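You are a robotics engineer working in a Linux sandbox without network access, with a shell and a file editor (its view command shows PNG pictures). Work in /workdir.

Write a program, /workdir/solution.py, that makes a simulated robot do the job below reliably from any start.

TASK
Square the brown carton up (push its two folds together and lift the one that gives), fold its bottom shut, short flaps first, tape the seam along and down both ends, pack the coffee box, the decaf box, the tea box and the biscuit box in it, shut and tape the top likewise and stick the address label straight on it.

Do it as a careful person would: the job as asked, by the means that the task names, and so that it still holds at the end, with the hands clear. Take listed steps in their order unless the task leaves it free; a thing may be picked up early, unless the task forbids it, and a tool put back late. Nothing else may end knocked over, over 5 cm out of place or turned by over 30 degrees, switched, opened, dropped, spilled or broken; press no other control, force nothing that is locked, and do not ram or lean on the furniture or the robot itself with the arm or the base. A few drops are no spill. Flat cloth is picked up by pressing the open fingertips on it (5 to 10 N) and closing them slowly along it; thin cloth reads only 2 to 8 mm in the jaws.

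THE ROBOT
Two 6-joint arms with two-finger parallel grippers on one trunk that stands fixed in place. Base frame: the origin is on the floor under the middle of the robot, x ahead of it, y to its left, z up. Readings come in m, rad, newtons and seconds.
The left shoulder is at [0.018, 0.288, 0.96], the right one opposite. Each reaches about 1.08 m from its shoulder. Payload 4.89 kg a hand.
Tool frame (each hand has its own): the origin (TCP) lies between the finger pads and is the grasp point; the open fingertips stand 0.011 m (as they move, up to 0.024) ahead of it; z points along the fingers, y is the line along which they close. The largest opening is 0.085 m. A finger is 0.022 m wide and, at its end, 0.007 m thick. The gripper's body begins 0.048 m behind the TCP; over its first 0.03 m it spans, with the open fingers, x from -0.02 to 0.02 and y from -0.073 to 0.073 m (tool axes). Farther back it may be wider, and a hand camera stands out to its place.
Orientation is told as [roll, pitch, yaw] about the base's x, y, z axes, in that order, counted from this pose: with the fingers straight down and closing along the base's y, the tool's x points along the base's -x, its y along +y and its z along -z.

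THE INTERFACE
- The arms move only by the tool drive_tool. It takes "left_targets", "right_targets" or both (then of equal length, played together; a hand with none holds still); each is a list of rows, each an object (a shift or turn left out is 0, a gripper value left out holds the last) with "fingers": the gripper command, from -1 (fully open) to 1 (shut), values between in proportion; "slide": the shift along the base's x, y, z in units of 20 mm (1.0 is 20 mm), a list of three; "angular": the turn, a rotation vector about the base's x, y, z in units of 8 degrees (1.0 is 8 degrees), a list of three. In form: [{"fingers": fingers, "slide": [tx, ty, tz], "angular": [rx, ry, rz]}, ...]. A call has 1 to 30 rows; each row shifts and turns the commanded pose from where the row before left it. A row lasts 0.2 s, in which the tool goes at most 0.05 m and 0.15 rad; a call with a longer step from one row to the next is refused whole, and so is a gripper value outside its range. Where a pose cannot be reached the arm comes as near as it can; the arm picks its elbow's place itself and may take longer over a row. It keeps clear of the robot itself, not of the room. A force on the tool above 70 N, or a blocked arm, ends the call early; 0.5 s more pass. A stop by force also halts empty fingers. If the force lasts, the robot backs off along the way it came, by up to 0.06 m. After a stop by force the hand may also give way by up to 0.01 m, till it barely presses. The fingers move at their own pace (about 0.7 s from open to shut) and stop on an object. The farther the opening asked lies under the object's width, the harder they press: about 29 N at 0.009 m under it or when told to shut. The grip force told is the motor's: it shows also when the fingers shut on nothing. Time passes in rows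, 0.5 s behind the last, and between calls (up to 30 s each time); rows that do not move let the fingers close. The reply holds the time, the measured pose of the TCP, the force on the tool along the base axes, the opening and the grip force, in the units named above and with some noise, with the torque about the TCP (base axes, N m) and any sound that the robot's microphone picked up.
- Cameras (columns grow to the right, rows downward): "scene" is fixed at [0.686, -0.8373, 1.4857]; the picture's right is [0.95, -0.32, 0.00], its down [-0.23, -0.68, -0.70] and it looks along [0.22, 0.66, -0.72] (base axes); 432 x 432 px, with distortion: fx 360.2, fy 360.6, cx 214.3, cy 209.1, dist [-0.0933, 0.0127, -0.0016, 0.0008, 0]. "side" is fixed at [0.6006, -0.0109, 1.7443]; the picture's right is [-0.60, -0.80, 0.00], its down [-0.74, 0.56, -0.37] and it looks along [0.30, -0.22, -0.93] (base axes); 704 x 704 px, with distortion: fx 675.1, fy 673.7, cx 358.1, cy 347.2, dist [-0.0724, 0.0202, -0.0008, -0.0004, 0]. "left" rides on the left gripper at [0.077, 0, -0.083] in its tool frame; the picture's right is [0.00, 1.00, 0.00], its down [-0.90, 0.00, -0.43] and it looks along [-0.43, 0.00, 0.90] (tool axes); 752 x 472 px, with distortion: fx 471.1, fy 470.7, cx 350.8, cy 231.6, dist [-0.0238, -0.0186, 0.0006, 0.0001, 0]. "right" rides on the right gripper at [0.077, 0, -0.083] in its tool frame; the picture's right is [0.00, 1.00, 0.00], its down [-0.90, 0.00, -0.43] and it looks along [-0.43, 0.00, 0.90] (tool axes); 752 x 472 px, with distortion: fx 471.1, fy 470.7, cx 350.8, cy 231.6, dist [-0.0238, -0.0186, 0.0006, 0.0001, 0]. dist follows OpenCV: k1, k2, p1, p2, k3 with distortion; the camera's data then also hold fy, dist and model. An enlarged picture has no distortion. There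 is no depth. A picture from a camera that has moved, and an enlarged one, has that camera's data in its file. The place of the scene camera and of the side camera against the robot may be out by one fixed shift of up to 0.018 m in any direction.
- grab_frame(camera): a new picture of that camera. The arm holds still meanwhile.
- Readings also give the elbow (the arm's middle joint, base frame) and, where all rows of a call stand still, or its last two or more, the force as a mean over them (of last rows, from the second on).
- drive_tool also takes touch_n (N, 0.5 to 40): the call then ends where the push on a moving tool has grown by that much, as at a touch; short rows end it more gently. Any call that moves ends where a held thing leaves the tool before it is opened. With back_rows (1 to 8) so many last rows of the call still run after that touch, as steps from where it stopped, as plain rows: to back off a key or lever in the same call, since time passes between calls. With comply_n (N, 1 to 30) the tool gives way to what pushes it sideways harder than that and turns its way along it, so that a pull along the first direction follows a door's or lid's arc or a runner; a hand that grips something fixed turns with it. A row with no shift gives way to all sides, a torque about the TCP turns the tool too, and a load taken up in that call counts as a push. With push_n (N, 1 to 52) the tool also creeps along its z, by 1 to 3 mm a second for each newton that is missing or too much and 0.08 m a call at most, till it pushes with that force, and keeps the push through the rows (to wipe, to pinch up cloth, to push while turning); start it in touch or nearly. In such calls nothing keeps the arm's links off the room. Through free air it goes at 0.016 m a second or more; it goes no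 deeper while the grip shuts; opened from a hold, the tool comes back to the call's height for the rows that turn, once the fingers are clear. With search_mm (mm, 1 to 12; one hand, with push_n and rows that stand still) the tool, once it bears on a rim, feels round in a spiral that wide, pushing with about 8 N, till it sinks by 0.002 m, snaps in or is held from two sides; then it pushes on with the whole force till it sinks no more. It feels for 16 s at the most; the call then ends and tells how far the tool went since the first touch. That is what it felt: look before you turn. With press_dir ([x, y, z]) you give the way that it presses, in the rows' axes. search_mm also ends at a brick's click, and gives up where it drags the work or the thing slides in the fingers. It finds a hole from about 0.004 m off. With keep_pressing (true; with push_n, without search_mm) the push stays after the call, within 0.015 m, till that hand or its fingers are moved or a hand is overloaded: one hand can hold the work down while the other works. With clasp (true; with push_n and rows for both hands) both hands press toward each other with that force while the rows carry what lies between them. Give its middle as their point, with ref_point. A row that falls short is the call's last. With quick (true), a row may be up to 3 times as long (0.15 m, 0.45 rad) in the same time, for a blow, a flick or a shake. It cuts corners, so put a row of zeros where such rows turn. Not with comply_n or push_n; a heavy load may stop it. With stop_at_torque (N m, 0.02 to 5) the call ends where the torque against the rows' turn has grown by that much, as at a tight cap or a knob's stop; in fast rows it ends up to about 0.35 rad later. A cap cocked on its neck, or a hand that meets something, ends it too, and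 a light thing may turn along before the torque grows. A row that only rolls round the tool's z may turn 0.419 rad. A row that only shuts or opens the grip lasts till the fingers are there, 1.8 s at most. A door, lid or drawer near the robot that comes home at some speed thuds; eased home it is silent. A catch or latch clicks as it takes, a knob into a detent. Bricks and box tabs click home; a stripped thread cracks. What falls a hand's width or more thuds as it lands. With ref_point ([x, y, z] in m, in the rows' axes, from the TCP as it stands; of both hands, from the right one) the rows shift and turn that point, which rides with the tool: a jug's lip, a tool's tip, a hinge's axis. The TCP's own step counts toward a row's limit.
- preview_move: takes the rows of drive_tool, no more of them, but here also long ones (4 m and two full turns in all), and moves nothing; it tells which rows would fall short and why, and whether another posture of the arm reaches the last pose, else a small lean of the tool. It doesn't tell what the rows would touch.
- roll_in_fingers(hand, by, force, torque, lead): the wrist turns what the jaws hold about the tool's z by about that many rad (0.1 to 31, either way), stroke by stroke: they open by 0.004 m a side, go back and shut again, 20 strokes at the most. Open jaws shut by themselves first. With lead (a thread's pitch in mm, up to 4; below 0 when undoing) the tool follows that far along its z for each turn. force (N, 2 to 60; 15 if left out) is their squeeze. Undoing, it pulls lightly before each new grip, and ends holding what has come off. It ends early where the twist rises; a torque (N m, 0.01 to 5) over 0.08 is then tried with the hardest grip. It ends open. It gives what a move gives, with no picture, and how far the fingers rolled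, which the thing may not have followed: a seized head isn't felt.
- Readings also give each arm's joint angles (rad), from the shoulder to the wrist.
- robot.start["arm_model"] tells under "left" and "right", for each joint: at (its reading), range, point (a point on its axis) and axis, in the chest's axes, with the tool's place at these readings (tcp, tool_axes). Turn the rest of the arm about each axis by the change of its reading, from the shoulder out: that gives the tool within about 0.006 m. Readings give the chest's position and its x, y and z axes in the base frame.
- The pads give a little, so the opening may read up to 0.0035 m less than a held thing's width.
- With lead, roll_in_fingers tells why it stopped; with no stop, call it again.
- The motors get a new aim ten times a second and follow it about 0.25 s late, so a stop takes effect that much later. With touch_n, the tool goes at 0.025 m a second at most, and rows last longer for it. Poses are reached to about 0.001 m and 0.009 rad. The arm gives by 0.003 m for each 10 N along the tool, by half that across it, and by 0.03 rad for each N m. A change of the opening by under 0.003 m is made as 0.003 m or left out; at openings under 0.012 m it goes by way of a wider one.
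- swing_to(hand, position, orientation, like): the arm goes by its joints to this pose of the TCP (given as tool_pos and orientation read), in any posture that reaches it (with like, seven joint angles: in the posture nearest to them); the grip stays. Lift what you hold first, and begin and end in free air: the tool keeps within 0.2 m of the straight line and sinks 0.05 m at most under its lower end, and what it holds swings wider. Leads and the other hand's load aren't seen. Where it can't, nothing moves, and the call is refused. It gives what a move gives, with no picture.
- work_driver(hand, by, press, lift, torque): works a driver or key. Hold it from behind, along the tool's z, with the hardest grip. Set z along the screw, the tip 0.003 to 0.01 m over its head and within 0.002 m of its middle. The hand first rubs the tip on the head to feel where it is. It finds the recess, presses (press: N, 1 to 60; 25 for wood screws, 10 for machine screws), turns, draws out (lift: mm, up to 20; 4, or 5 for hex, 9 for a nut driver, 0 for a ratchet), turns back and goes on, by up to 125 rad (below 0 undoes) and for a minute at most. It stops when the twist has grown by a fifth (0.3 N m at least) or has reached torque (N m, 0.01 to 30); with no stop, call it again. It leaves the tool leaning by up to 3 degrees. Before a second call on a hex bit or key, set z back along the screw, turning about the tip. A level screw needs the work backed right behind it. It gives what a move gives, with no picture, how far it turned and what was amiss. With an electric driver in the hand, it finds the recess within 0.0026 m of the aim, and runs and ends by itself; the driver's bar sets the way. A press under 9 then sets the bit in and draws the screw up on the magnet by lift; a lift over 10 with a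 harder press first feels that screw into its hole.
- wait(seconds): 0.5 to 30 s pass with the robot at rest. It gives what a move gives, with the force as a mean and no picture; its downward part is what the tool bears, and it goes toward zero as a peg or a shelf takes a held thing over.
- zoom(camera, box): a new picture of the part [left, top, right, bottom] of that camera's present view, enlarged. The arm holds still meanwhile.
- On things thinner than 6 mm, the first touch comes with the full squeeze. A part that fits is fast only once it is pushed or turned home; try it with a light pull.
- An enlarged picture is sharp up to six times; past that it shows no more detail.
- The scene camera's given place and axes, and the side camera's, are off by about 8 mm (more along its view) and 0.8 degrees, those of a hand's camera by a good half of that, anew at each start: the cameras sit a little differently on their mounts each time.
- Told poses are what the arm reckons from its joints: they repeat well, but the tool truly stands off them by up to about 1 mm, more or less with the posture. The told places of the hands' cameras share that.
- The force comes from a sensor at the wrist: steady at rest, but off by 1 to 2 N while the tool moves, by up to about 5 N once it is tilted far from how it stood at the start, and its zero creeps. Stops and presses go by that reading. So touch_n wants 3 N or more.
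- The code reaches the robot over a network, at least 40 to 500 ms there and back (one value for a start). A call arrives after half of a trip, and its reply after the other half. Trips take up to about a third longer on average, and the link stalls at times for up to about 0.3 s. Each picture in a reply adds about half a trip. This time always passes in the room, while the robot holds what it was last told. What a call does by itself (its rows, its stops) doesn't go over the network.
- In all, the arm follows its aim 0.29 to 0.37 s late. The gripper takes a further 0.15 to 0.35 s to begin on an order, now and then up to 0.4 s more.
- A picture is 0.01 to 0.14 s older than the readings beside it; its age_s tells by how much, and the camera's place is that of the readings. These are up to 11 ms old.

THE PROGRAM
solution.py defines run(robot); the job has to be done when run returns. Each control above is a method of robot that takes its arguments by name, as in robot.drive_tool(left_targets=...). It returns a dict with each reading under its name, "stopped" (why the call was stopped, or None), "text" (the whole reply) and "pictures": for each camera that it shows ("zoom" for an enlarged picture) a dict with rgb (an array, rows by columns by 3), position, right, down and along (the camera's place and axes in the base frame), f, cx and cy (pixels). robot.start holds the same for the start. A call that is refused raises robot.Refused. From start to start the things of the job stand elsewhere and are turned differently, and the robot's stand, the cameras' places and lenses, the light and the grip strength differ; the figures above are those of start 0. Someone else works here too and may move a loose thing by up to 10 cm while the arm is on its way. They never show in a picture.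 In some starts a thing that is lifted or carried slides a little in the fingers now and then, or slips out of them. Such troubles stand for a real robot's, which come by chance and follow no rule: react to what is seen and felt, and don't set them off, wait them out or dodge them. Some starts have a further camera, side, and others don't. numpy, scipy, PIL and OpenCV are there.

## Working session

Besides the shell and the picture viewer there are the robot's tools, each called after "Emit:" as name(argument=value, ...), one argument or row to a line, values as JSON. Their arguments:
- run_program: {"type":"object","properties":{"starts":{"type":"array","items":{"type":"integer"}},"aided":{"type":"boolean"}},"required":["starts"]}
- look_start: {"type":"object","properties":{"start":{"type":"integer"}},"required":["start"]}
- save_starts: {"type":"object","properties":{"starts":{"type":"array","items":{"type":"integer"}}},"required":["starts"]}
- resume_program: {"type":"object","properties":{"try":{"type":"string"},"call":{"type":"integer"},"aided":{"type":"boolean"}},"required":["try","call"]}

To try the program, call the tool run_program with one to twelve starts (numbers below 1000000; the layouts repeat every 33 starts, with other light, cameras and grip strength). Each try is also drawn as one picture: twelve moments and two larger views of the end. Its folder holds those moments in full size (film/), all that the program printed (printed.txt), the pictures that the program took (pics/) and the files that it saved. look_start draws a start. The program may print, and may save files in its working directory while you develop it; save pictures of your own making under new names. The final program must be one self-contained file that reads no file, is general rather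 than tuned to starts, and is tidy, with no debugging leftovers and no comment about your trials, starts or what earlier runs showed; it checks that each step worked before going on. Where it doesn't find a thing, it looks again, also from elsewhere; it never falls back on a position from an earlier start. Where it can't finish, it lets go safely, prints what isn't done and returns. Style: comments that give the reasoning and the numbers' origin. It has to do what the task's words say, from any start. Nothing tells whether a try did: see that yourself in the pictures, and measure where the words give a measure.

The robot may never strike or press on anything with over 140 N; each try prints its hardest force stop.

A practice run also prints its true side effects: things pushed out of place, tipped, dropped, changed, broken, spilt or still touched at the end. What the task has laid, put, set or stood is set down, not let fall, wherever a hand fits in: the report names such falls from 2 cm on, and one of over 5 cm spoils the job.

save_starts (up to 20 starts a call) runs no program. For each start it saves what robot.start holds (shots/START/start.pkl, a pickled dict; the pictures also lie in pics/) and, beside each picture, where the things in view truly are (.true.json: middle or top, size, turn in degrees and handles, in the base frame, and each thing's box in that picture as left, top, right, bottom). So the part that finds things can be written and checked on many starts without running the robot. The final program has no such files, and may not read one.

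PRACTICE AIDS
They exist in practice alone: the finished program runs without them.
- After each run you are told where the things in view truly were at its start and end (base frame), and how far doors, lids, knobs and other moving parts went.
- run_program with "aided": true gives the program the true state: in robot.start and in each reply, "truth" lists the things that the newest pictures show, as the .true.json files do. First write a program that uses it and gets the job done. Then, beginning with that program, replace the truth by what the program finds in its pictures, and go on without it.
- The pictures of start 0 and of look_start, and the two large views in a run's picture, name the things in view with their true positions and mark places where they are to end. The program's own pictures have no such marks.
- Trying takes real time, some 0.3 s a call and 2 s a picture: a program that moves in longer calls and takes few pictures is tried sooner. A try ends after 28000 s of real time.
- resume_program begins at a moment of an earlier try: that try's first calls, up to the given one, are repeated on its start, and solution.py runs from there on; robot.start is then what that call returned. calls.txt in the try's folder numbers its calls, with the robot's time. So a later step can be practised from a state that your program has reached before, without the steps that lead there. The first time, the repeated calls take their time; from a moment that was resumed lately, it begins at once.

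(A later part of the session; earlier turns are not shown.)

```bash
cd /workdir; sed -n 1,330p src/d_job.py
```

```text
# ---------------------------------------------------------------- the job

# The seam is turned this far from the bench's edge: then the right wrist, which follows the
# gun to the carton's left end, stays clear of the left arm, which holds the carton there.
WORK_YAW = 17.0
WORK_INSET = 0.09  # the carton's middle from the bench's edge: as near as it stands safely


def end_axes(hand, tilt, roll=0.0):
    """A hand at the carton's end: fingers side by side along it, wrist tilted outward."""
    return rot(Y, roll) @ rot(X, -SIDE[hand] * tilt) @ rot(Z, -SIDE[hand] * 90) @ DOWN


def edge_at(point, axes, opening):
    """The pose that puts the inner edge of the fingertips (in end_axes) on a point."""
    return tip_at(point, axes, opening, -HALF_FINGER)


def flat_block(place):
    return centred_block(place, 2 * HALF_TUBE, 2 * HALF_FLAT, 0.013)


def gun_blocks(place):
    return [Block(place, (-0.065, -0.012, 0), (0.07, 0.012, 0.048)),
            Block(place, (0.05, -0.035, 0), (0.19, 0.084, 0.058)),
            Block(place, (0.19, -0.048, 0), (0.247, 0.03, 0.058))]


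class Job:
    def __init__(self, robot):
        self.arms, self.eyes = Arms(robot), Eyes(robot)
        self.bench = None     # Block; its place lies on the near edge
        self.carton = None    # Place under the middle of its walls
        self.shape = None     # Shape that it has now
        self.spot = None      # Place where it is worked
        self.gun = self.gun_home = self.label = None
        self.boxes = {}       # those that are on the bench
        self.packed = []

    # ------------------------------------------------------------ getting about

    def obstacles(self, but=None):
        if self.bench is None:  # before the survey: keep well above any bench in reach
            return [Block(Place((0.4, 0, 0), 0), (0, -1, 0), (1, 1, 0.9))]
        blocks = {"bench": [self.bench], "carton": [self.shape.block(self.carton)],
                  "feeder": [centred_block(self.label, LABEL_LONG, 0.12, LABEL_HEIGHT)],
                  "gun": gun_blocks(self.gun) if self.gun else [],
                  # The sheet of instructions and the wall stand behind the things of the job.
                  "back": [Block(self.bench.place, (0.4, -1.5, 0), (1, self.label.origin[1] + 0.05, 0.42))]}
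        blocks.update({name: [centred_block(place, *BOXES[name])] for name, place in self.boxes.items()})
        return [block for name, group in blocks.items() if name != but for block in group]

    def travel(self, hand, pose, **how):
        """Go through free air; the other hand gives way if it has to and is idle."""
        path = self.arms.route(hand, pose, self.obstacles())
        other = OTHER[hand]
        if path is None and other not in self.arms.pressing:
            aside = self.arms.route(other, self.rest_pose(other), self.obstacles())
            if aside:
                self.arms.follow({other: aside})
                path = self.arms.route(hand, pose, self.obstacles())
        if path is None:
            raise Trouble(f"no free way for the {hand} hand to {np.round(pose.p, 2)}")
        self.arms.follow({hand: path}, **how)

    def rest_pose(self, hand):
        return Pose(vec(0.48, 0.42 * SIDE[hand], 1.15), DOWN)

    def above(self, hand, pose, height):
        """The pose lifted, and tilted toward the shoulder if the arm needs that up there."""
        tip = pose.p + pose.R[:, 2] * tip_length(pose.w) + Z * height
        return tip_at(tip, leaning_to_reach(hand, [tip], pose.R, pose.w), pose.w)

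    def snap(self, hand):
        return self.eyes.picture(hand)

    def look(self, hand, eye, target, spin=0.0):
        """A picture of a target from a point; spin turns the camera round the hand."""
        self.travel(hand, camera_pose(eye, target, spin))
        return self.snap(hand)

    # ------------------------------------------------------------ finding things

    def overview(self, shift=0.0):
        """Two pictures from high up, which together show all of the bench within reach."""
        return [self.look(hand, vec(0.52 + shift, y, 1.28 - shift), vec(0.72 + 2 * shift, y, BENCH_GUESS))
                for hand, y in ((LEFT, 0.15), (RIGHT, -0.42))]

    def survey(self):
        pictures = self.overview()
        self.eyes.calibrate(pictures)
        self.take_stock(pictures, BENCH_GUESS)
        # Everything is seen from above, so its place depends on the bench's height: feel for that.
        point = self.parking(LEFT, "tea", [], self.carton.origin).origin
        on_bench = tip_at(point, DOWN, 0.0)
        self.travel(LEFT, moved(on_bench, Z * 0.08))
        lower = self.arms.feel(LEFT, on_bench, -Z, within=0.03)
        self.arms.go(LEFT, moved(on_bench, Z * 0.08))
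        if lower is None:
            raise Trouble("the bench is not where it seemed to be")
        if abs(lower) > 0.002:
            self.take_stock(pictures, BENCH_GUESS - lower)
        self.gun_home = self.gun

    def take_stock(self, pictures, height):
        for shift in (0.0, 0.06, -0.04):
            if shift:
                pictures += self.overview(shift)
            bench = self.eyes.bench(pictures, height)
            things = {name: bench and self.eyes.find(name, pictures) for name in ("flat", "gun", "label", *BOXES)}
            if all(things.values()):
                break
        else:
            raise Trouble("not found: " + ", ".join(name for name in things if not things[name]))
        self.bench, self.shape = bench, Shape("flat")
        self.carton, self.gun, self.label = things["flat"], things["gun"], things["label"]
        self.boxes = {name: things[name] for name in BOXES}

    def find_again(self, name, pictures, guess):
        """A thing in close pictures; failing that, from higher up and on the whole bench."""
        place = self.eyes.find(name, pictures, guess)
        for shift in (0.0, 0.06, -0.04):
            if place:
                return place
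            place = self.eyes.find(name, self.overview(shift))
        if place is None:
            raise Trouble(f"the {name} is not to be seen")
        return place

    def see_carton(self, *shapes, hands=HANDS):
        """Measure the carton from both sides. Tells whether it has the first of the shapes."""
        pictures = []
        for back, out, up in ((0.16, 0.24, 0.44), (0.22, 0.1, 0.48)):
            base = Place(self.carton.origin, 0)
            for hand in hands:
                pictures.append(self.look(hand, base.at(-back, SIDE[hand] * out, up), base.at(0, 0, 0.06),
                                          -SIDE[hand] * math.degrees(math.atan2(out, back))))
            found = self.eyes.carton(pictures, self.carton, shapes or (self.shape,))
            if found:
                self.carton, self.shape = found
                return not shapes or self.shape.like(shapes[0])
        raise Trouble("the carton does not look as it should")

    # ------------------------------------------------------------ boxes

    def box_grasp(self, name, upright):
        """The best hand and pose to take a box across its width, or None.

        The hand stands 12 mm off the middle toward its camera, which is what lets it set the box
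        near the carton's end, and takes only the top 22 mm, which keeps its knuckles high.
        """
        place, (_, width, height) = self.boxes[name], BOXES[name]
        around = self.obstacles(but=name)
        best = None
        leans = [(0, 0)] if upright else itertools.product((0, 12, -12, 24, -24, 36, -36), (0, 6, -6, 12, -12))
        for (pitch, tilt), spin, hand, spare in itertools.product(leans, (0, 180), HANDS, (0.02, 0.012)):
            axes = rot(Z, spin) @ rot(X, tilt) @ rot(Y, pitch) @ DOWN
            tip = rot(Z, spin) @ vec(-0.012, 0, height - 0.022)
            pose = place.pose(tip_at(tip, axes, width))._replace(w=width + spare)
            if not (in_reach(hand, pose) and in_reach(hand, moved(pose, Z * 0.06), 0.006)):
                continue
            balls = arm_balls(hand, pose)
            room = min(block.gap(balls) for block in around)
            score = (min(room, 0.006) * 1000 + spare * 100 - abs(pitch) / 8 - abs(tilt) / 2
                     - abs(posture(hand, pose).q[5]) / 3)
            if room > -0.002 and (best is None or score > best[0]):
                best = score, hand, pose
        return best and best[1:]

    def take_box(self, name, upright):
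        """Lift a box. Gives the hand and its pose in the box's axes, or None if it has no grasp."""
        arms, (length, width, height) = self.arms, BOXES[name]
        for _ in range(6):
            grasp = self.box_grasp(name, upright)
            if grasp is None:
                return None
            hand, pose = grasp
            self.travel(hand, self.above(hand, pose._replace(w=OPEN), 0.15))
            before = self.boxes[name]
            self.boxes[name] = place = self.find_again(name, [self.snap(hand)], before)
            grasp = self.box_grasp(name, upright)
            if grasp is None or grasp[0] != hand or not place.near(before, 0.025, 20, 180):
                continue
            pose = grasp[1]
            self.travel(hand, moved(pose, Z * 0.045))
            blocked = arms.go(hand, pose, step=0.005, touch=8)
            # 4 mm under its width holds the box with little more than the least force of the jaws.
            if not blocked and abs(arms.grip(hand, width - 0.004) - width + 0.001) < 0.0025:
                corners = np.array(list(itertools.product((-1, 0, 1), (-1, 1), (0, 1))))
                inside = corners * (length / 2 - 0.012, width / 2 - 0.012, height - 0.024) + Z * 0.012
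                arms.load[hand] = np.c_[(place.points(inside) - pose.p) @ pose.R, np.full(len(inside), 0.014)]
                del self.boxes[name]
                self.carried = name, place
                arms.shift(hand, Z * 0.06, step=0.015)
                return hand, Pose(place.local(pose.p), place.axes.T @ pose.R, width - 0.004)
            arms.go(hand, moved(pose, Z * 0.06), step=0.015)
        raise Trouble(f"the {name} box could not be picked up")

    def set_down(self, hand, pose, opening):
        """Lower what the hand holds until it stands, and open. Gives how much lower that was."""
        lower = self.arms.feel(hand, pose, -Z, within=0.014, force=3.5)
        self.arms.load[hand] = None
        self.arms.grip(hand, opening)
        return lower

    def parking(self, hand, name, keep_clear, near, grasp=None):
        """The nearest free place for a box, with room for the fingers, where the hand reaches well."""
        length, width, height = BOXES[name]
        around = self.obstacles(but=name)[1:] + keep_clear
        xs, ys = np.arange(0.06, 0.34, 0.015), np.arange(self.bench.low[1] + 0.06, self.bench.high[1] - 0.055, 0.015)
        points = sorted((self.bench.place.at(x, y) for x in xs for y in ys), key=lambda p: np.linalg.norm(p - near))
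        for point, yaw in itertools.product(points, (0, 90, 180, 270)):
            place = Place(point, yaw)
            outline = centred_block(place, length + 0.016, width + 0.05, height).outline()
            poses = [place.pose(pose) for pose in (Pose(Z * 0.1, DOWN), grasp and moved(grasp, Z * 0.06), grasp) if pose]
            if (all(block.gap(outline) > 0 for block in around) and all(in_reach(hand, pose, 0.025) for pose in poses)
                    and min(block.gap(arm_balls(hand, poses[-1]._replace(w=OPEN))) for block in self.obstacles(but=name)) > 0):
                return place
        raise Trouble(f"no room for the {name} box")

    def move_box(self, name, keep_clear):
        """Put a box out of the way, or where it can be taken upright."""
        taken = self.take_box(name, upright=False)
        if taken is None:
            return self.drag_box(name)
        hand, grasp = taken
        place = self.parking(hand, name, keep_clear, self.carried[1].origin, grasp)
        self.travel(hand, moved(place.pose(grasp), Z * 0.05), step=0.03)
        self.set_down(hand, place.pose(grasp), BOXES[name][1] + 0.016)
        self.boxes[name] = place
        self.arms.shift(hand, Z * 0.06, step=0.02)

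    def drag_box(self, name):
        """Draw a box that lies too far off nearer, with a fingertip on its top."""
        place, height = self.boxes[name], BOXES[name][2]
        hand = min(HANDS, key=lambda h: np.linalg.norm(place.origin - SHOULDER[h]))
        outline, around = centred_block(place, *BOXES[name]).outline(), self.obstacles(but=name)[1:]
        back = unit((SHOULDER[hand] - place.origin) * (1, 1, 0))
        way = max((rot(Z, angle) @ back * 0.07 for angle in (0, 20, -20, 40, -40, 60, -60)),
                  key=lambda by: min(0.01, *(block.gap(outline + (*(by * share), 0))
                                             for block in around for share in (0.5, 1))))
        top = place.at(z=height) - back * 0.008
        pose = tip_at(top, leaning_to_reach(hand, [top + Z * 0.03], DOWN, 0.0), 0.0)
        self.travel(hand, moved(pose, Z * 0.04))
        if self.arms.feel(hand, moved(pose, Z * 0.005), -Z) is not None:
            self.arms.shift(hand, -Z * 0.003, step=0.003)
            self.arms.shift(hand, way, step=0.008)
            self.boxes[name] = Place(place.origin + way, place.yaw)
        self.arms.shift(hand, Z * 0.05)

    def clear(self, zones):
        """Move the boxes out of some blocks of the bench."""
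        for _ in range(10):
            gaps = {name: min(zone.gap(centred_block(place, *BOXES[name]).outline()) for zone in zones)
                    for name, place in self.boxes.items()}
            if not gaps or min(gaps.values()) > 0:
                return
            crowding = [name for name in gaps if gaps[name] <= 0]
            self.move_box(min(crowding, key=lambda name: (self.box_grasp(name, False) is None, gaps[name])), zones)
        raise Trouble("the boxes stay in the way")

    def work_zone(self):
        """Room for the flat carton at the work spot and for the fingers at its folds."""
        return Block(self.spot, (-0.14, -0.31, 0), (0.14, 0.19, 0.1))

    def pack(self):
        """Two stacks of two on the carton's middle line: only there do the knuckles fit in."""
        arms = self.arms
        for index, name in enumerate(BOXES):
            side, floor = (1, -1)[index % 2], 2 * CARD + (BOXES["coffee"][2] if index >= 2 else 0)
            for _ in range(4):
                taken = self.take_box(name, upright=True)
                if taken:
                    break
                self.move_box(name, [self.work_zone()])
            else:
                raise Trouble(f"the {name} box cannot be taken upright")
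            hand, grasp = taken
            # The camera goes toward the carton's middle; the boxes' ends stay 10 mm apart.
            camera = grasp.R[:, 0]
            seat = Place(self.carton.at(0, side * 0.05, floor), self.carton.yaw - side * 90 * np.sign(camera[0]))
            pose = seat.pose(grasp)
            rim = HALF_SHUT + HALF_TUBE - floor
            self.travel(hand, self.above(hand, pose, rim + 0.025), step=0.03)
            entry = [self.above(hand, pose, rim - 0.07), moved(pose, Z * 0.03)]
            if arms.follow({hand: entry}, step=0.005, touch=8):
                raise Trouble(f"the {name} box does not go in")
            self.set_down(hand, pose, BOXES[name][1] + 0.012)
            self.packed.append(name)
            pose = pose._replace(w=arms.aim[hand].w)
            arms.follow({hand: [self.above(hand, pose, rim - 0.07), self.above(hand, pose, rim + 0.01)]}, step=0.02)

    # ------------------------------------------------------------ squaring

    def choose_spot(self):
        """As far to the right, away from the boxes, as the left arm and the gun allow."""
        edge = self.bench.place
        for y in np.arange(-0.2, 0.1, 0.01):
            spot = Place(edge.at(WORK_INSET, y), WORK_YAW)
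            farthest = spot.pose(Pose(vec(0, -0.04, 0.13), rot(Z, -90) @ DOWN))  # the left hand, packing
            fold = Block(spot, (-0.14, -0.31, 0), (0.14, 0, 0.1)).outline()
            if in_reach(LEFT, farthest, 0.016) and min(block.gap(fold) for block in gun_blocks(self.gun)) > 0.01:
                return spot
        raise Trouble("no room to work in")

    def bring_flat(self):
        """Slide the flat carton to the work spot, under a fingertip of each hand."""
        arms, goal = self.arms, self.spot.shifted(y=-HALF_WIDE)
        fixed = [*gun_blocks(self.gun), centred_block(self.label, 0.11, 0.11, LABEL_HEIGHT)]
        for _ in range(6):
            ways = [[self.carton.toward(goal, share, share ** late) for share in np.linspace(0, 1, 13)]
                    for late in (1, 2, 4, 0.5)]
            way = max(ways, key=lambda places: min(0.01, *(block.gap(flat_block(place).outline())
                                                           for place in places[1:] for block in fixed)))
            self.clear([self.work_zone()] + [centred_block(place, 0.27, 0.39, 0.1) for place in way[2::2]])
            self.see_carton(Shape("flat"))
            if self.carton.near(goal, 0.015, 4):
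                return
            if not self.carton.near(way[0], 0.025, 8):
                continue
            way = [Place(place.origin + (self.carton.origin - way[0].origin) * (1 - share), place.yaw)
                   for place, share in zip(way, np.linspace(0, 1, 13))]
            paths = {}
            for hand in HANDS:
                tips = [place.at(0, SIDE[hand] * 0.16, 0.009) for place in way]
                axes = leaning_to_reach(hand, tips + [tips[0] + Z * 0.05], end_axes(hand, 8), 0.0)
                paths[hand] = [tip_at(tip, axes, 0.0) for tip in tips]
                self.travel(hand, moved(paths[hand][0], Z * 0.05))
            for hand in HANDS:
                lower = arms.feel(hand, paths[hand][0], -Z)
```

```bash
cd /workdir; sed -n 331,640p src/d_job.py; cat dev/fake.py dev/lay2.py dev/common.py
```

```text
                if lower is None:
                    raise Trouble("the flat carton is not felt")
                paths[hand] = [moved(pose, -Z * (lower + 14 * GIVE)) for pose in paths[hand]]
            arms.follow({hand: paths[hand][:1] for hand in HANDS}, step=0.003)
            arms.follow(paths, step=0.008)
            arms.follow({hand: [moved(paths[hand][-1], Z * 0.06)] for hand in HANDS}, step=0.02)
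            self.carton = goal
        raise Trouble("the flat carton does not come to the work spot")

    def open_flat(self):
        """Push the folds together and swing the right one, which is hinged to the upper layer, up.

        The left fingertips' edge bears on the lower layer and the right one's on the upper:
        pushed at other heights, the card only closes more tightly.
        """
        arms, flat, pair = self.arms, self.carton, 0.05

        def fingers(hand, y, z, tilt):
            return flat.pose(edge_at(vec(0, y, z), end_axes(hand, tilt), pair))

        def backstop(y, tilt):  # the fingers' outer corners stay on the bench as they tilt
            return fingers(LEFT, y, 2 * HALF_FINGER * sin(tilt) + sag[LEFT] - 0.0003, tilt)

        sag, gap = {}, 0.008
        tilts = {LEFT: 8, RIGHT: 12}
        beside = {hand: fingers(hand, SIDE[hand] * (HALF_FLAT + gap), 2 * HALF_FINGER * sin(tilts[hand]), tilts[hand])
                  for hand in HANDS}
        for hand in HANDS:
            self.travel(hand, self.above(hand, beside[hand], 0.07))
        for hand in HANDS:
            lower = arms.feel(hand, beside[hand], -Z, within=0.016)
            if lower is None or lower < -0.003:  # it stands on the card: the carton has been moved
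                return arms.follow({h: [moved(arms.aim[h], Z * 0.06)] for h in HANDS})
            sag[hand] = -lower
        fold = HALF_FLAT + gap
        arms.go(LEFT, backstop(fold, 8), step=0.003)
        arms.feel(RIGHT, fingers(RIGHT, fold - 2 * HALF_FLAT, 0.0095 + sag[RIGHT], 12), flat.axes[:, 1], 2 * gap, 5)
        right = fold - 2 * HALF_FLAT
        # A lift of 12 mm takes the layers past their dead point; about 18 N then opens them.
        arms.go(RIGHT, fingers(RIGHT, right + 0.005, 0.0095 + sag[RIGHT], 12), step=0.003)
        arms.go(RIGHT, fingers(RIGHT, right + 0.006, 0.0215, 12), step=0.004)
        arms.follow({LEFT: [backstop(fold - 0.005, 8)], RIGHT: [fingers(RIGHT, right + 0.011, 0.0215, 12)]}, step=0.001)
        arms.follow({LEFT: [backstop(fold, 8)], RIGHT: [fingers(RIGHT, right + 0.006, 0.0265, 12)]}, step=0.001)

        def swung(angle):  # a radius 2 to 4 mm short keeps the edge in the fold and the carton on the bench
            radius = np.interp(angle, [13, 70, 85], [0.1465, 0.1465, 0.145])
            return fingers(RIGHT, fold + 0.003 - 2 * HALF_LONG - radius * cos(angle), CARD + radius * sin(angle),
                           np.interp(angle, [80, 110], [12, 0]))

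        angles = span(13, 92, 4)
        arms.follow({LEFT: [backstop(fold + np.interp(a, [40, 90], [0.002, 0.005]), np.interp(a, [40, 75, 95], [8, 19, 28]))
                            for a in angles], RIGHT: [swung(a) for a in angles]})
        away = moved(arms.aim[LEFT], flat.axes @ vec(0, 0.01, 0.01))
        arms.follow({LEFT: [away, moved(away, flat.axes @ vec(0, 0.02, 0.06)), moved(away, flat.axes @ vec(0, 0.14, 0.2))]})
        # The creases spring back by almost half, so the walls are taken well past square.
        arms.follow({RIGHT: [swung(a) for a in (*span(92, 124, 4), *span(120, 64, 6))]})
        arms.shift(RIGHT, flat.axes @ vec(0, -0.03, 0.04))
        self.carton, self.shape = flat.shifted(y=fold - HALF_LONG - HALF_WIDE * cos(66)), Shape("tube", shear=66)

    def square(self):
        for _ in range(3):
            self.bring_flat()
            self.open_flat()
            if self.see_carton(Shape("tube", shear=66), Shape("flat")):
                return
        raise Trouble("the carton does not open")

    def roll(self, outline, goal, shape):
        """Clasp the carton by its end walls and turn it a quarter turn away from the robot.

        outline: its corners round the clasp in the plane of the turn (ahead, up). The hands turn
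        with it from 58 degrees toward the robot to 32 away, which is what the wrists allow.
        """
        arms, start = self.arms, self.carton
        outline = np.array(outline)

        def clasp(share, gap, lift=0.0):
            place, angle = start.toward(goal, share), 90 * share
            height = (outline @ vec(sin(angle), -cos(angle))).max() + 0.012 * math.sqrt(abs(sin(180 * share))) + lift
            return {hand: place.pose(edge_at(vec(0, SIDE[hand] * (HALF_LONG + CARD + gap), height),
                                             end_axes(hand, 33, angle - 58), 0.0)) for hand in HANDS}

        def both(*poses):
            return {hand: [pose[hand] for pose in poses] for hand in HANDS}

        for hand, pose in clasp(0, 0.045, 0.02).items():
            self.travel(hand, pose)
        arms.follow(both(clasp(0, 0.02)), step=0.02)
        arms.follow(both(clasp(0, -0.004)), step=0.004)  # about 10 N
        arms.follow(both(*(clasp(share, -0.004) for share in np.linspace(0, 1, 24))))
        arms.follow(both(clasp(1, 0.004), clasp(1, 0.02), clasp(1, 0.05, 0.02)), step=0.008)
        self.carton, self.shape = goal, shape

    def stand_up(self):
        """Stand the tube on its top flaps, so that the bottom faces up."""
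        half = HALF_WIDE * sin(self.shape.shear) + CARD
        self.roll([(x, z) for x in (-HALF_TUBE, HALF_TUBE) for z in (-half, half)], self.spot,
                  Shape("standing", HALF_TUBE, shear=self.shape.shear))

    def turn_over(self):
        half = HALF_WIDE + CARD
        self.roll([(x, z) for x in (-half, half) for z in (-HALF_TUBE, HALF_SHUT)], self.spot, Shape("lying"))
        self.roll([(x, z) for x in (-HALF_TUBE, HALF_SHUT) for z in (-half, half)], self.spot,
                  Shape("standing", HALF_SHUT))

    # ------------------------------------------------------------ folding

    def fold_short_flaps(self, most):
        """Fold both short flaps at once, so that the pushes cancel, and leave the right hand on them."""
        arms, pair = self.arms, 0.04

        def on_flap(hand, angle, radius=0.058, tilt=None, gap=0.0):
            axes = end_axes(hand, np.interp(angle, [0, 90], [30, 18]) if tilt is None else tilt)
            along, out = vec(0, -SIDE[hand] * sin(angle), cos(angle)), vec(0, SIDE[hand] * cos(angle), sin(angle))
            point = vec(0, SIDE[hand] * HALF_LONG, self.shape.middle + SHORT_HINGE) + along * radius
            return self.carton.pose(tip_at(point + out * (CARD + HALF_FINGER * abs(out @ axes[:, 0]) + gap), axes, pair))

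        for hand in HANDS:
            self.travel(hand, on_flap(hand, 0, gap=0.03))
        angles = (*span(-10, most, 5), *span(most, 88, 8))
        arms.follow({hand: [on_flap(hand, a) for a in angles] for hand in HANDS})
        # The left hand keeps its flap down from near the crease, leaning out of the right one's way.
        arms.follow({LEFT: [on_flap(LEFT, 88, 0.03, 48)], RIGHT: [on_flap(RIGHT, 88)]}, step=0.008)
        arms.pressing[LEFT] = arms.aim[LEFT]
        arms.follow({RIGHT: [on_flap(RIGHT, a) for a in span(88, 40, 10)] + [on_flap(RIGHT, 40, 0.1, gap=0.03)]})

        def astride(y, height):  # beyond the seam, where the near flap does not reach, camera behind
            point = vec(0.042, y, self.shape.middle + SHORT_HINGE + CARD + height)
            return self.carton.pose(tip_at(point, rot(Z, self.far_spin()) @ DOWN, OPEN))

        self.travel(RIGHT, self.above(RIGHT, astride(-0.025, 0), 0.1))
        arms.follow({RIGHT: [astride(-0.025, 0.05), astride(-0.02, 0.03), astride(-0.008, 0.012), astride(0, -0.003)]},
                    step=0.008)
        arms.pressing[RIGHT] = arms.aim[RIGHT]
        arms.follow({LEFT: [on_flap(LEFT, 88, 0.03, 48, 0.015), on_flap(LEFT, 30, 0.05, 48, 0.04)]}, step=0.02)

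    def far_spin(self):
        """The half turn that takes the right hand's camera to the far side, within its wrist's range."""
        return 180

    def fold_long_flap(self, hand, side, y, axes):
        """Press on a long flap's edge and lead it down. A plain push would only slide the carton."""
        arms = self.arms

        def on_edge(angle, radius, lift=0.0):
            along, out = vec(-side * sin(angle), 0, cos(angle)), vec(side * cos(angle), 0, sin(angle))
            point = vec(side * HALF_WIDE, y, self.shape.middle + LONG_HINGE + lift) + along * radius + out * CARD
            return self.carton.pose(tip_at(point, axes, 0.0))

        self.travel(hand, self.above(hand, on_edge(0, FLAP), 0.03))
        lower = arms.feel(hand, on_edge(0, FLAP), -Z)
        if lower is None:
            raise Trouble("a long flap is not where it should be")
        # 3 mm inside the edge gives about 10 N, enough to hold the carton by friction.
        arms.follow({hand: [on_edge(a, np.interp(a, [30, 60, 90], [0.072, 0.068, 0.06]),
                                    -lower * max(0, 1 - a / 90) + 0.004 * max(0, a / 30 - 2)) for a in span(0, 92, 3)]})
        arms.pressing[hand] = arms.aim[hand]
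        return [on_edge(a, 0.062, 0.006) for a in span(90, 35, 12)] + [on_edge(25, 0.07, 0.04)]

    def shut(self, most):
        """Short flaps, near flap, far flap; ends with the left hand astride the seam."""
        arms, middle = self.arms, self.shape.middle
        self.fold_short_flaps(most)
        leave = self.fold_long_flap(LEFT, -1, 0.05, rot(X, -12) @ rot(Y, -22) @ DOWN)
        # Even when it has sprung halfway back, that flap keeps the short ones down.
        arms.go(RIGHT, self.above(RIGHT, arms.aim[RIGHT], 0.11), step=0.02)
        arms.follow({LEFT: leave}, step=0.02)
        top = self.carton.at(HALF_WIDE, -0.03, middle + HALF_TUBE + 0.01)
        axes = self.carton.axes.T @ leaning_to_reach(RIGHT, [top], self.carton.axes @ DOWN, 0.0)
        arms.follow({RIGHT: self.fold_long_flap(RIGHT, 1, -0.03, axes)}, step=0.02)
        self.shape = Shape("standing", middle, short=88, long=45)
        self.see_carton()
        hold = self.carton.pose(tip_at(vec(0, 0.085, middle + HALF_SHUT), end_axes(LEFT, 25), 0.064))
        self.travel(LEFT, moved(hold, Z * 0.08))
        zero = arms.force(LEFT)
        arms.go(LEFT, hold, step=0.01)
        arms.bear(LEFT, moved(hold, -Z * 0.007), -Z, 24, zero)
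        self.shape = Shape("standing", middle, short=90, long=90)
        if abs(arms.pose(LEFT).p[2] - hold.p[2]) > 0.006:
            raise Trouble("the flaps do not lie flat")

    # ------------------------------------------------------------ taping

    def gun_grasp(self, place):
        return place.pose(Pose(GUN_GRIP, DOWN, 0.05))

    def take_gun(self):
        arms = self.arms
        for _ in range(6):
            before = self.gun
            self.travel(RIGHT, self.above(RIGHT, self.gun_grasp(before)._replace(w=OPEN), 0.18))
            self.gun = self.find_again("gun", [self.snap(RIGHT)], before)
            if not self.gun.near(before, 0.03, 15):
                continue
            pose = self.gun_grasp(self.gun)
            self.travel(RIGHT, moved(pose, Z * 0.06))
            blocked = arms.go(RIGHT, pose, step=0.005, touch=8)
            if not blocked and abs(arms.grip(RIGHT, 0.0) - HANDLE_WIDTH) < 0.003:
                wheel = [(0.131 + 0.034 * cos(a), 0.024 + 0.034 * sin(a), 0.029, 0.03) for a in range(0, 360, 45)]
                balls = np.vstack([rod((-0.055, 0, 0.03), (0.06, 0, 0.03), 0.017), wheel,
                                   *(rod((0.19, -0.015, z), (0.23, -0.033, z), 0.014) for z in (0.014, 0.044))])
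                arms.load[RIGHT] = placed(balls - (*GUN_GRIP, 0), 0, DOWN)
                self.gun = None
                return arms.shift(RIGHT, Z * 0.07, step=0.015)
            arms.go(RIGHT, moved(pose, Z * 0.07), step=0.015)
        raise Trouble("the tape gun could not be picked up")

    def put_gun_back(self):
        pose = self.gun_grasp(self.gun_home)._replace(w=0.0)
        self.travel(RIGHT, moved(pose, Z * 0.07), step=0.03)
        self.set_down(RIGHT, pose, 0.05)
        self.gun = self.gun_home
        self.arms.shift(RIGHT, Z * 0.07, step=0.02)

    def lay_tape(self):
        """One strip up the right end, along the seam and down the left end.

        The gun hangs from the hand with its roller trailing by 13 to 50 degrees: a leading roller
        catches on the carton's edge, and at under 45 the blade would meet the left wall first.
        The tape sticks from about 4 N on, while 8 N across the gun would prise the jaws open.
        """
        arms, top, end = self.arms, self.shape.middle + HALF_SHUT, HALF_LONG + CARD
        along = self.carton.axes[:, 1]
        error = {"along": 0.0, "nose": 0.0}  # of the carton's place and of the gun's length, as felt
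        soft = 0.0009  # what the wrist gives, at the roller, for each newton across the gun

        def roller(y, z, facing, trail, force=0.0, off=0.0):
            """The pose that presses the roller on a point whose surface faces that far from up."""
            normal = vec(0, sin(facing), cos(facing))
            nose, side = vec(0, -sin(trail), -cos(trail)), vec(0, -cos(trail), sin(trail))
            gun = np.c_[nose, side, np.cross(nose, side)]
            lever = gun @ (GUN_ROLLER + X * error["nose"] - GUN_GRIP)
            across = normal - unit(lever) * (normal @ unit(lever))
            centre = vec(0, y + error["along"], top + z) + normal * (ROLLER_RADIUS + off)
            return self.carton.pose(Pose(centre - lever - force * (GIVE * normal + soft * across), gun @ DOWN, 0.0))

        def drive(*poses, step=0.008):
            arms.follow({RIGHT: list(poses)}, step=step, turn=5)

        def press_on_top(y, trail):
            error["nose"] -= arms.bear(RIGHT, roller(y, 0, 0, trail, 7), -Z, 7, zero, 0.0006) / cos(trail)

        self.travel(RIGHT, roller(-end, -0.05, -90, 13, off=0.05), step=0.03, turn=5)
        arms.go(RIGHT, roller(-end, -0.05, -90, 13, off=0.015), step=0.015, settle=True)
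        zero = arms.force(RIGHT)
        error["along"] += arms.bear(RIGHT, roller(-end, -0.05, -90, 13, 6.5), along, 5.6, zero, GIVE + soft)
        # The corner is a step: the short flap's crease lies 7.5 mm under the long flaps' top.
        drive(roller(-end, -0.014, -90, 13, 6.5), roller(-end, -0.0075, -85, 14, 4), roller(-end, -0.0075, -70, 16, 3),
              *(roller(-HALF_LONG, 0, *turn) for turn in ((-60, 18, 2), (-40, 22, 2), (-20, 26, 3), (0, 30, 5))), step=0.02)
        press_on_top(-0.104, 33)
        drive(roller(-0.06, 0, 0, 42, 7))
        press_on_top(-0.06, 42)

        # The tape now holds the flaps. The left hand leaves the seam for the far left corner.
        hold = self.carton.pose(tip_at(vec(0.066, 0.07, top + 0.007), lean(45, 60, -158), 0.0))
        arms.shift(LEFT, Z * 0.04, step=0.012)
        self.travel(LEFT, moved(hold, Z * 0.04))
        arms.bear(LEFT, moved(hold, -Z * 0.009), -Z, 22, arms.force(LEFT))

        for y in (0.0, 0.05, 0.1):
            drive(roller(y, 0, 0, 50, 7))
            press_on_top(y, 50)
        drive(*(roller(HALF_LONG, 0, facing, 50, force) for facing, force in ((0, 5), (20, 3), (40, 2), (60, 1))),
              roller(end, -0.0075, 70, 50, 1), roller(end, -0.0075, 90, 50, 1), step=0.02)
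        error["along"] -= arms.bear(RIGHT, roller(end, -0.014, 90, 50, 6), -along, 5.6, zero, 0.001)
        drive(roller(end, -0.055, 90, 50, 6), step=0.005)
        # Drawn away with the blade turned toward it, the tape parts at the last point pressed.
        drive(roller(end, -0.055, 90, 48, off=0.015), roller(end, -0.05, 90, 25, off=0.045),
              roller(end, 0.06, 90, 16, off=0.06), roller(0, 0.06, 0, 14), step=0.015)
        arms.shift(LEFT, Z * 0.04, step=0.015)

    def tape(self):
        self.see_carton(hands=(RIGHT,))
        self.take_gun()
        self.lay_tape()
        self.put_gun_back()
        self.see_carton()

    # ------------------------------------------------------------ the whole

    def prepare(self):
        self.survey()
        self.spot = self.choose_spot()

    def shut_bottom(self):
        self.see_carton()
        self.shut(132)

    def fill(self):
        self.see_carton()
        self.pack()

    def shut_top(self):
        self.see_carton()
        self.shut(97)

    def steps(self):
        return [("find the things", self.prepare), ("square the carton", self.square), ("stand it up", self.stand_up),
                ("fold the bottom", self.shut_bottom), ("tape the bottom", self.tape), ("turn it over", self.turn_over),
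                ("pack the boxes", self.fill), ("fold the top", self.shut_top), ("tape the top", self.tape)]
"""Kinematics-only stand-in: runs the whole job on the 33 layouts, checks reach and arm gaps."""
import sys,glob,pickle,traceback,time; sys.path.insert(0,'/workdir/dev')
import common
src=''.join(open(f).read() for f in sorted(glob.glob('/workdir/src/[a-d]_*.py')))
exec(compile(src,'src','exec'))
LAY=pickle.load(open('/workdir/dev/lay2.pkl','rb'))
class FakeEyes:
    def __init__(s,robot): s.job=None
    def picture(s,hand): return None
    def calibrate(s,p): pass
    def bench(s,p,h): return Block(Place((s.L['edge'],0,0.74),0),(0,s.L['right'],-0.04),(0.8,s.L['left'],0))
    def find(s,name,p,guess=None): return guess or Place((*s.L[name][:2],0.74),s.L[name][2])
    def carton(s,p,guess,shapes): return guess,shapes[0]
    def __getattr__(s,n): return lambda *a,**k: True
class FakeArms(Arms):
    def __init__(s,robot):
        super().__init__(robot); s.worst={}; s.stage=''; s.calls=0; s.rows=0; s.w={}
    def pose(s,h): return s.aim[h] if hasattr(s,'aim') else super().pose(h)
    def force(s,h): return np.zeros(3)
    def opening(s,h):
        if not hasattr(s,'aim'): return OPEN
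        w=s.aim[h].w
        return 0.022 if w==0 else w+0.003
    def note(s,k,v):
        if v<s.worst.get(k,(9,))[0]: s.worst[k]=(v,[f.name for f in traceback.extract_stack() if f.filename=='src' and f.name not in('follow','go','travel','shift','both','drive','above','look')][-1])
    def _send(s,batch,touch):
        s.calls+=1; s.rows+=len(batch)
        for row in batch:
            s.aim.update(row); B={h:arm_balls(h,s.aim[h],s.load[h]) for h in HANDS}
            for h in row:
                k=posture(h,row[h]); s.note('slack',k.slack); s.note('joint',min((k.q-JOINT_LOW).min(),(JOINT_HIGH-k.q).min()))
                if s.job.bench:
                    n=len(hand_balls(row[h].w))+(0 if s.load[h] is None else len(s.load[h]))
                    s.note('arm-obst',min(b.gap(B[h][:-n]) for b in s.job.obstacles()))
                    o=[centred_block(s.job.label,0.1,0.11,LABEL_HEIGHT)]+(gun_blocks(s.job.gun)[1:] if s.job.gun else [])
                    s.note('hand-fixed',min(b.gap(B[h][-n:]) for b in o))
            s.note('arms',ball_gap(B[LEFT],B[RIGHT]))
    def feel(s,hand,expected,way,within=0.012,force=4):
        s.go(hand,moved(expected,-way*within),step=0.02); s.go(hand,expected); return 0.0
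    def bear(s,hand,pose,way,force,zero,give=GIVE,tries=5):
        s.go(hand,moved(pose,-way*force*GIVE*0.7)); s.pressing[hand]=s.aim[hand]; return 0.0
class Rb: pass
Eyes=FakeEyes; Arms=FakeArms
def one(i):
    r=Rb(); r.start=common.load(i); t=time.time()
    job=Job(r); job.eyes.L=LAY[i]; job.arms.job=job; moves=[]
    for f in ('move_box','drag_box'):
        def wrapf(f,g=getattr(job,f)): return lambda n,*a:(moves.append(f[0]+n[0]),g(n,*a))[1]
        setattr(job,f,wrapf(f))
    msg='ok'
    try:
        for name,step in job.steps(): step()
    except Trouble as e: msg=f'{name}: {e} '+'>'.join(f.name for f in traceback.extract_tb(e.__traceback__)[1:])
    w=job.arms.worst
    return f"{i} e={LAY[i]['edge']:.2f} y0={job.spot.origin[1] if job.spot else 0:.2f} {','.join(moves)} n={job.arms.calls} {time.time()-t:.0f}s "+' '.join(f"{k}={v[0]*1000:.0f}@{v[1][:12]}" for k,v in w.items() if v[0]<dict(slack=0.003,joint=-0.01,arms=0.02).get(k,0.003))+' | '+msg
if __name__=='__main__':
    from multiprocessing import Pool
    ids=[int(a) for a in sys.argv[1:]] or range(33)
    with Pool(2) as p:
        for o in p.imap(one,ids): print(o,flush=True)
import sys; sys.path.insert(0,'/workdir/dev')
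from common import *
import math
out={}
for i in range(33):
    s=load(i); T=truth(i); p=s['pictures']['side']
    im=topview(p,0.74,0.42,1.35,-1.0,0.7,0.005).astype(float)
    blue=(im[...,2]>im[...,0]*1.02)&(im.sum(2)>120)
    blue=cv2.morphologyEx(blue.astype(np.uint8),cv2.MORPH_OPEN,np.ones((5,5)))>0
    prof=blue.sum(1); edge=1.35-np.where(prof>0.42*prof.max())[0].max()*0.005
    prof=blue.sum(0); left=0.7-np.where(prof>0.3*prof.max())[0].min()*0.005
    d=dict(edge=edge,left=left,right=left-1.25)
    c=T['brown carton']; g=math.radians(c['yaw']+90); d['flat']=(c['centre'][0]+0.075*math.sin(g),c['centre'][1]-0.075*math.cos(g),c['yaw']+90)
    for n in ('coffee','decaf','tea','biscuit'): t=T[n+' box']; d[n]=(*t['centre'][:2],t['yaw'])
    t=T['address label']; d['label']=(*t['centre'][:2],t['yaw']+90)
    im=topview(p,0.785,0.42,1.35,-1.0,0.7,0.002).astype(float)
    red=((im[...,0]>1.8*im[...,1])&(im[...,0]>1.7*im[...,2])&(im[...,0]>90)).astype(np.uint8); red[:,:540]=0
    n,lab,st,ce=cv2.connectedComponentsWithStats(red); k=[j for j in range(1,n) if st[j,4]>120]
    if 'red tape gun' in T:
        t=T['red tape gun']; g=math.radians(t['yaw']); d['gun']=(t['centre'][0]-0.093*math.cos(g)+0.017*math.sin(g),t['centre'][1]-0.093*math.sin(g)-0.017*math.cos(g),t['yaw'])
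    elif k:
        j=min(k,key=lambda j:ce[j][1]); d['gun']=(1.35-ce[j][1]*0.002-0.131,0.7-ce[j][0]*0.002-0.024,0)
    else: d['gun']=(edge+0.15,d['flat'][1]-0.31,0)
    if not 0.08<d['gun'][0]-edge<0.22: d['gun']=(edge+0.15,d['gun'][1],0)
    out[i]=d; print(i,'%.2f %.2f'%(edge,left),np.round(d['gun'],2),end=' | ')
pickle.dump(out,open('/workdir/dev/lay2.pkl','wb'))
import pickle, json, numpy as np, cv2, glob, os
from PIL import Image
def load(i): return pickle.load(open(f'/workdir/shots/{i}/start.pkl','rb'))
def truth(i):
    out={}
    for f in glob.glob(f'/workdir/shots/{i}/pics/*.true.json'):
        for th in json.load(open(f))['things']:
            out[th['name']]=th
    return out
def K(p): return np.array([[p['f'],0,p['cx']],[0,p.get('fy',p['f']),p['cy']],[0,0,1.]])
def Rm(p): return np.array([p['right'],p['down'],p['along']],float)
def proj(p,P):
    P=np.asarray(P,float); sh=P.shape[:-1]
    c=(P.reshape(-1,3)-np.asarray(p['position']))@Rm(p).T
    x=c[:,0]/c[:,2]; y=c[:,1]/c[:,2]
    if 'dist' in p:
        k1,k2,p1,p2,k3=p['dist']; r2=x*x+y*y
        g=1+k1*r2+k2*r2**2+k3*r2**3
        x,y=x*g+2*p1*x*y+p2*(r2+2*x*x), y*g+p1*(r2+2*y*y)+2*p2*x*y
    return np.stack([p['f']*x+p['cx'],p.get('fy',p['f'])*y+p['cy']],-1).reshape(sh+(2,))
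def ray(p,uv):
    uv=np.asarray(uv,float).reshape(-1,1,2)
    n=cv2.undistortPoints(uv,K(p),np.asarray(p.get('dist',np.zeros(5)),float)).reshape(-1,2)
    d=np.c_[n,np.ones(len(n))]@Rm(p)
    return d/np.linalg.norm(d,axis=1,keepdims=True)
def onz(p,uv,z):
    d=ray(p,uv); o=np.asarray(p['position'])
    return o+d*((z-o[2])/d[:,2:3])
def topview(p,z,x0,x1,y0,y1,res):
    xs=np.arange(x1,x0,-res); ys=np.arange(y1,y0,-res)
    X,Y=np.meshgrid(xs,ys,indexing='ij')
    uv=proj(p,np.stack([X,Y,np.full_like(X,z)],-1)).astype(np.float32)
    return cv2.remap(p['rgb'],uv[...,0],uv[...,1],cv2.INTER_LINEAR)
def loadpic(path):
    p=json.load(open(path.replace('.png','.json')))
    p['rgb']=np.array(Image.open(path).convert('RGB'))
    return p
def planeview(p,O,ex,ey,x0,x1,y0,y1,res,grid=0.01):
    """picture resampled on plane O+x*ex+y*ey; x right, y up"""
    xs=np.arange(x0,x1,res); ys=np.arange(y1,y0,-res)
    Xg,Yg=np.meshgrid(xs,ys)
    P=np.asarray(O)+Xg[...,None]*np.asarray(ex)+Yg[...,None]*np.asarray(ey)
    uv=proj(p,P).astype(np.float32)
    im=cv2.remap(p['rgb'],uv[...,0],uv[...,1],cv2.INTER_CUBIC)
    if grid:
        o=im.copy()
        for x in np.arange(np.ceil(x0/grid)*grid,x1,grid):
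            u=int(round((x-x0)/res)); cv2.line(o,(u,0),(u,im.shape[0]),(0,255,255),1)
            cv2.putText(im,f'{x*1000:.0f}',(u+2,12),0,0.38,(255,255,0),1)
        for y in np.arange(np.ceil(y0/grid)*grid,y1,grid):
            v=int(round((y1-y)/res)); cv2.line(o,(0,v),(im.shape[1],v),(0,255,255),1)
            cv2.putText(im,f'{y*1000:.0f}',(2,v-2),0,0.38,(255,255,0),1)
        im=cv2.addWeighted(im,0.75,o,0.25,0)
    return im
def run(n): return glob.glob(f'/workdir/runs/{n}*')[0]
def save(im,name='m'): Image.fromarray(im).save(f'/workdir/{name}.png')
```

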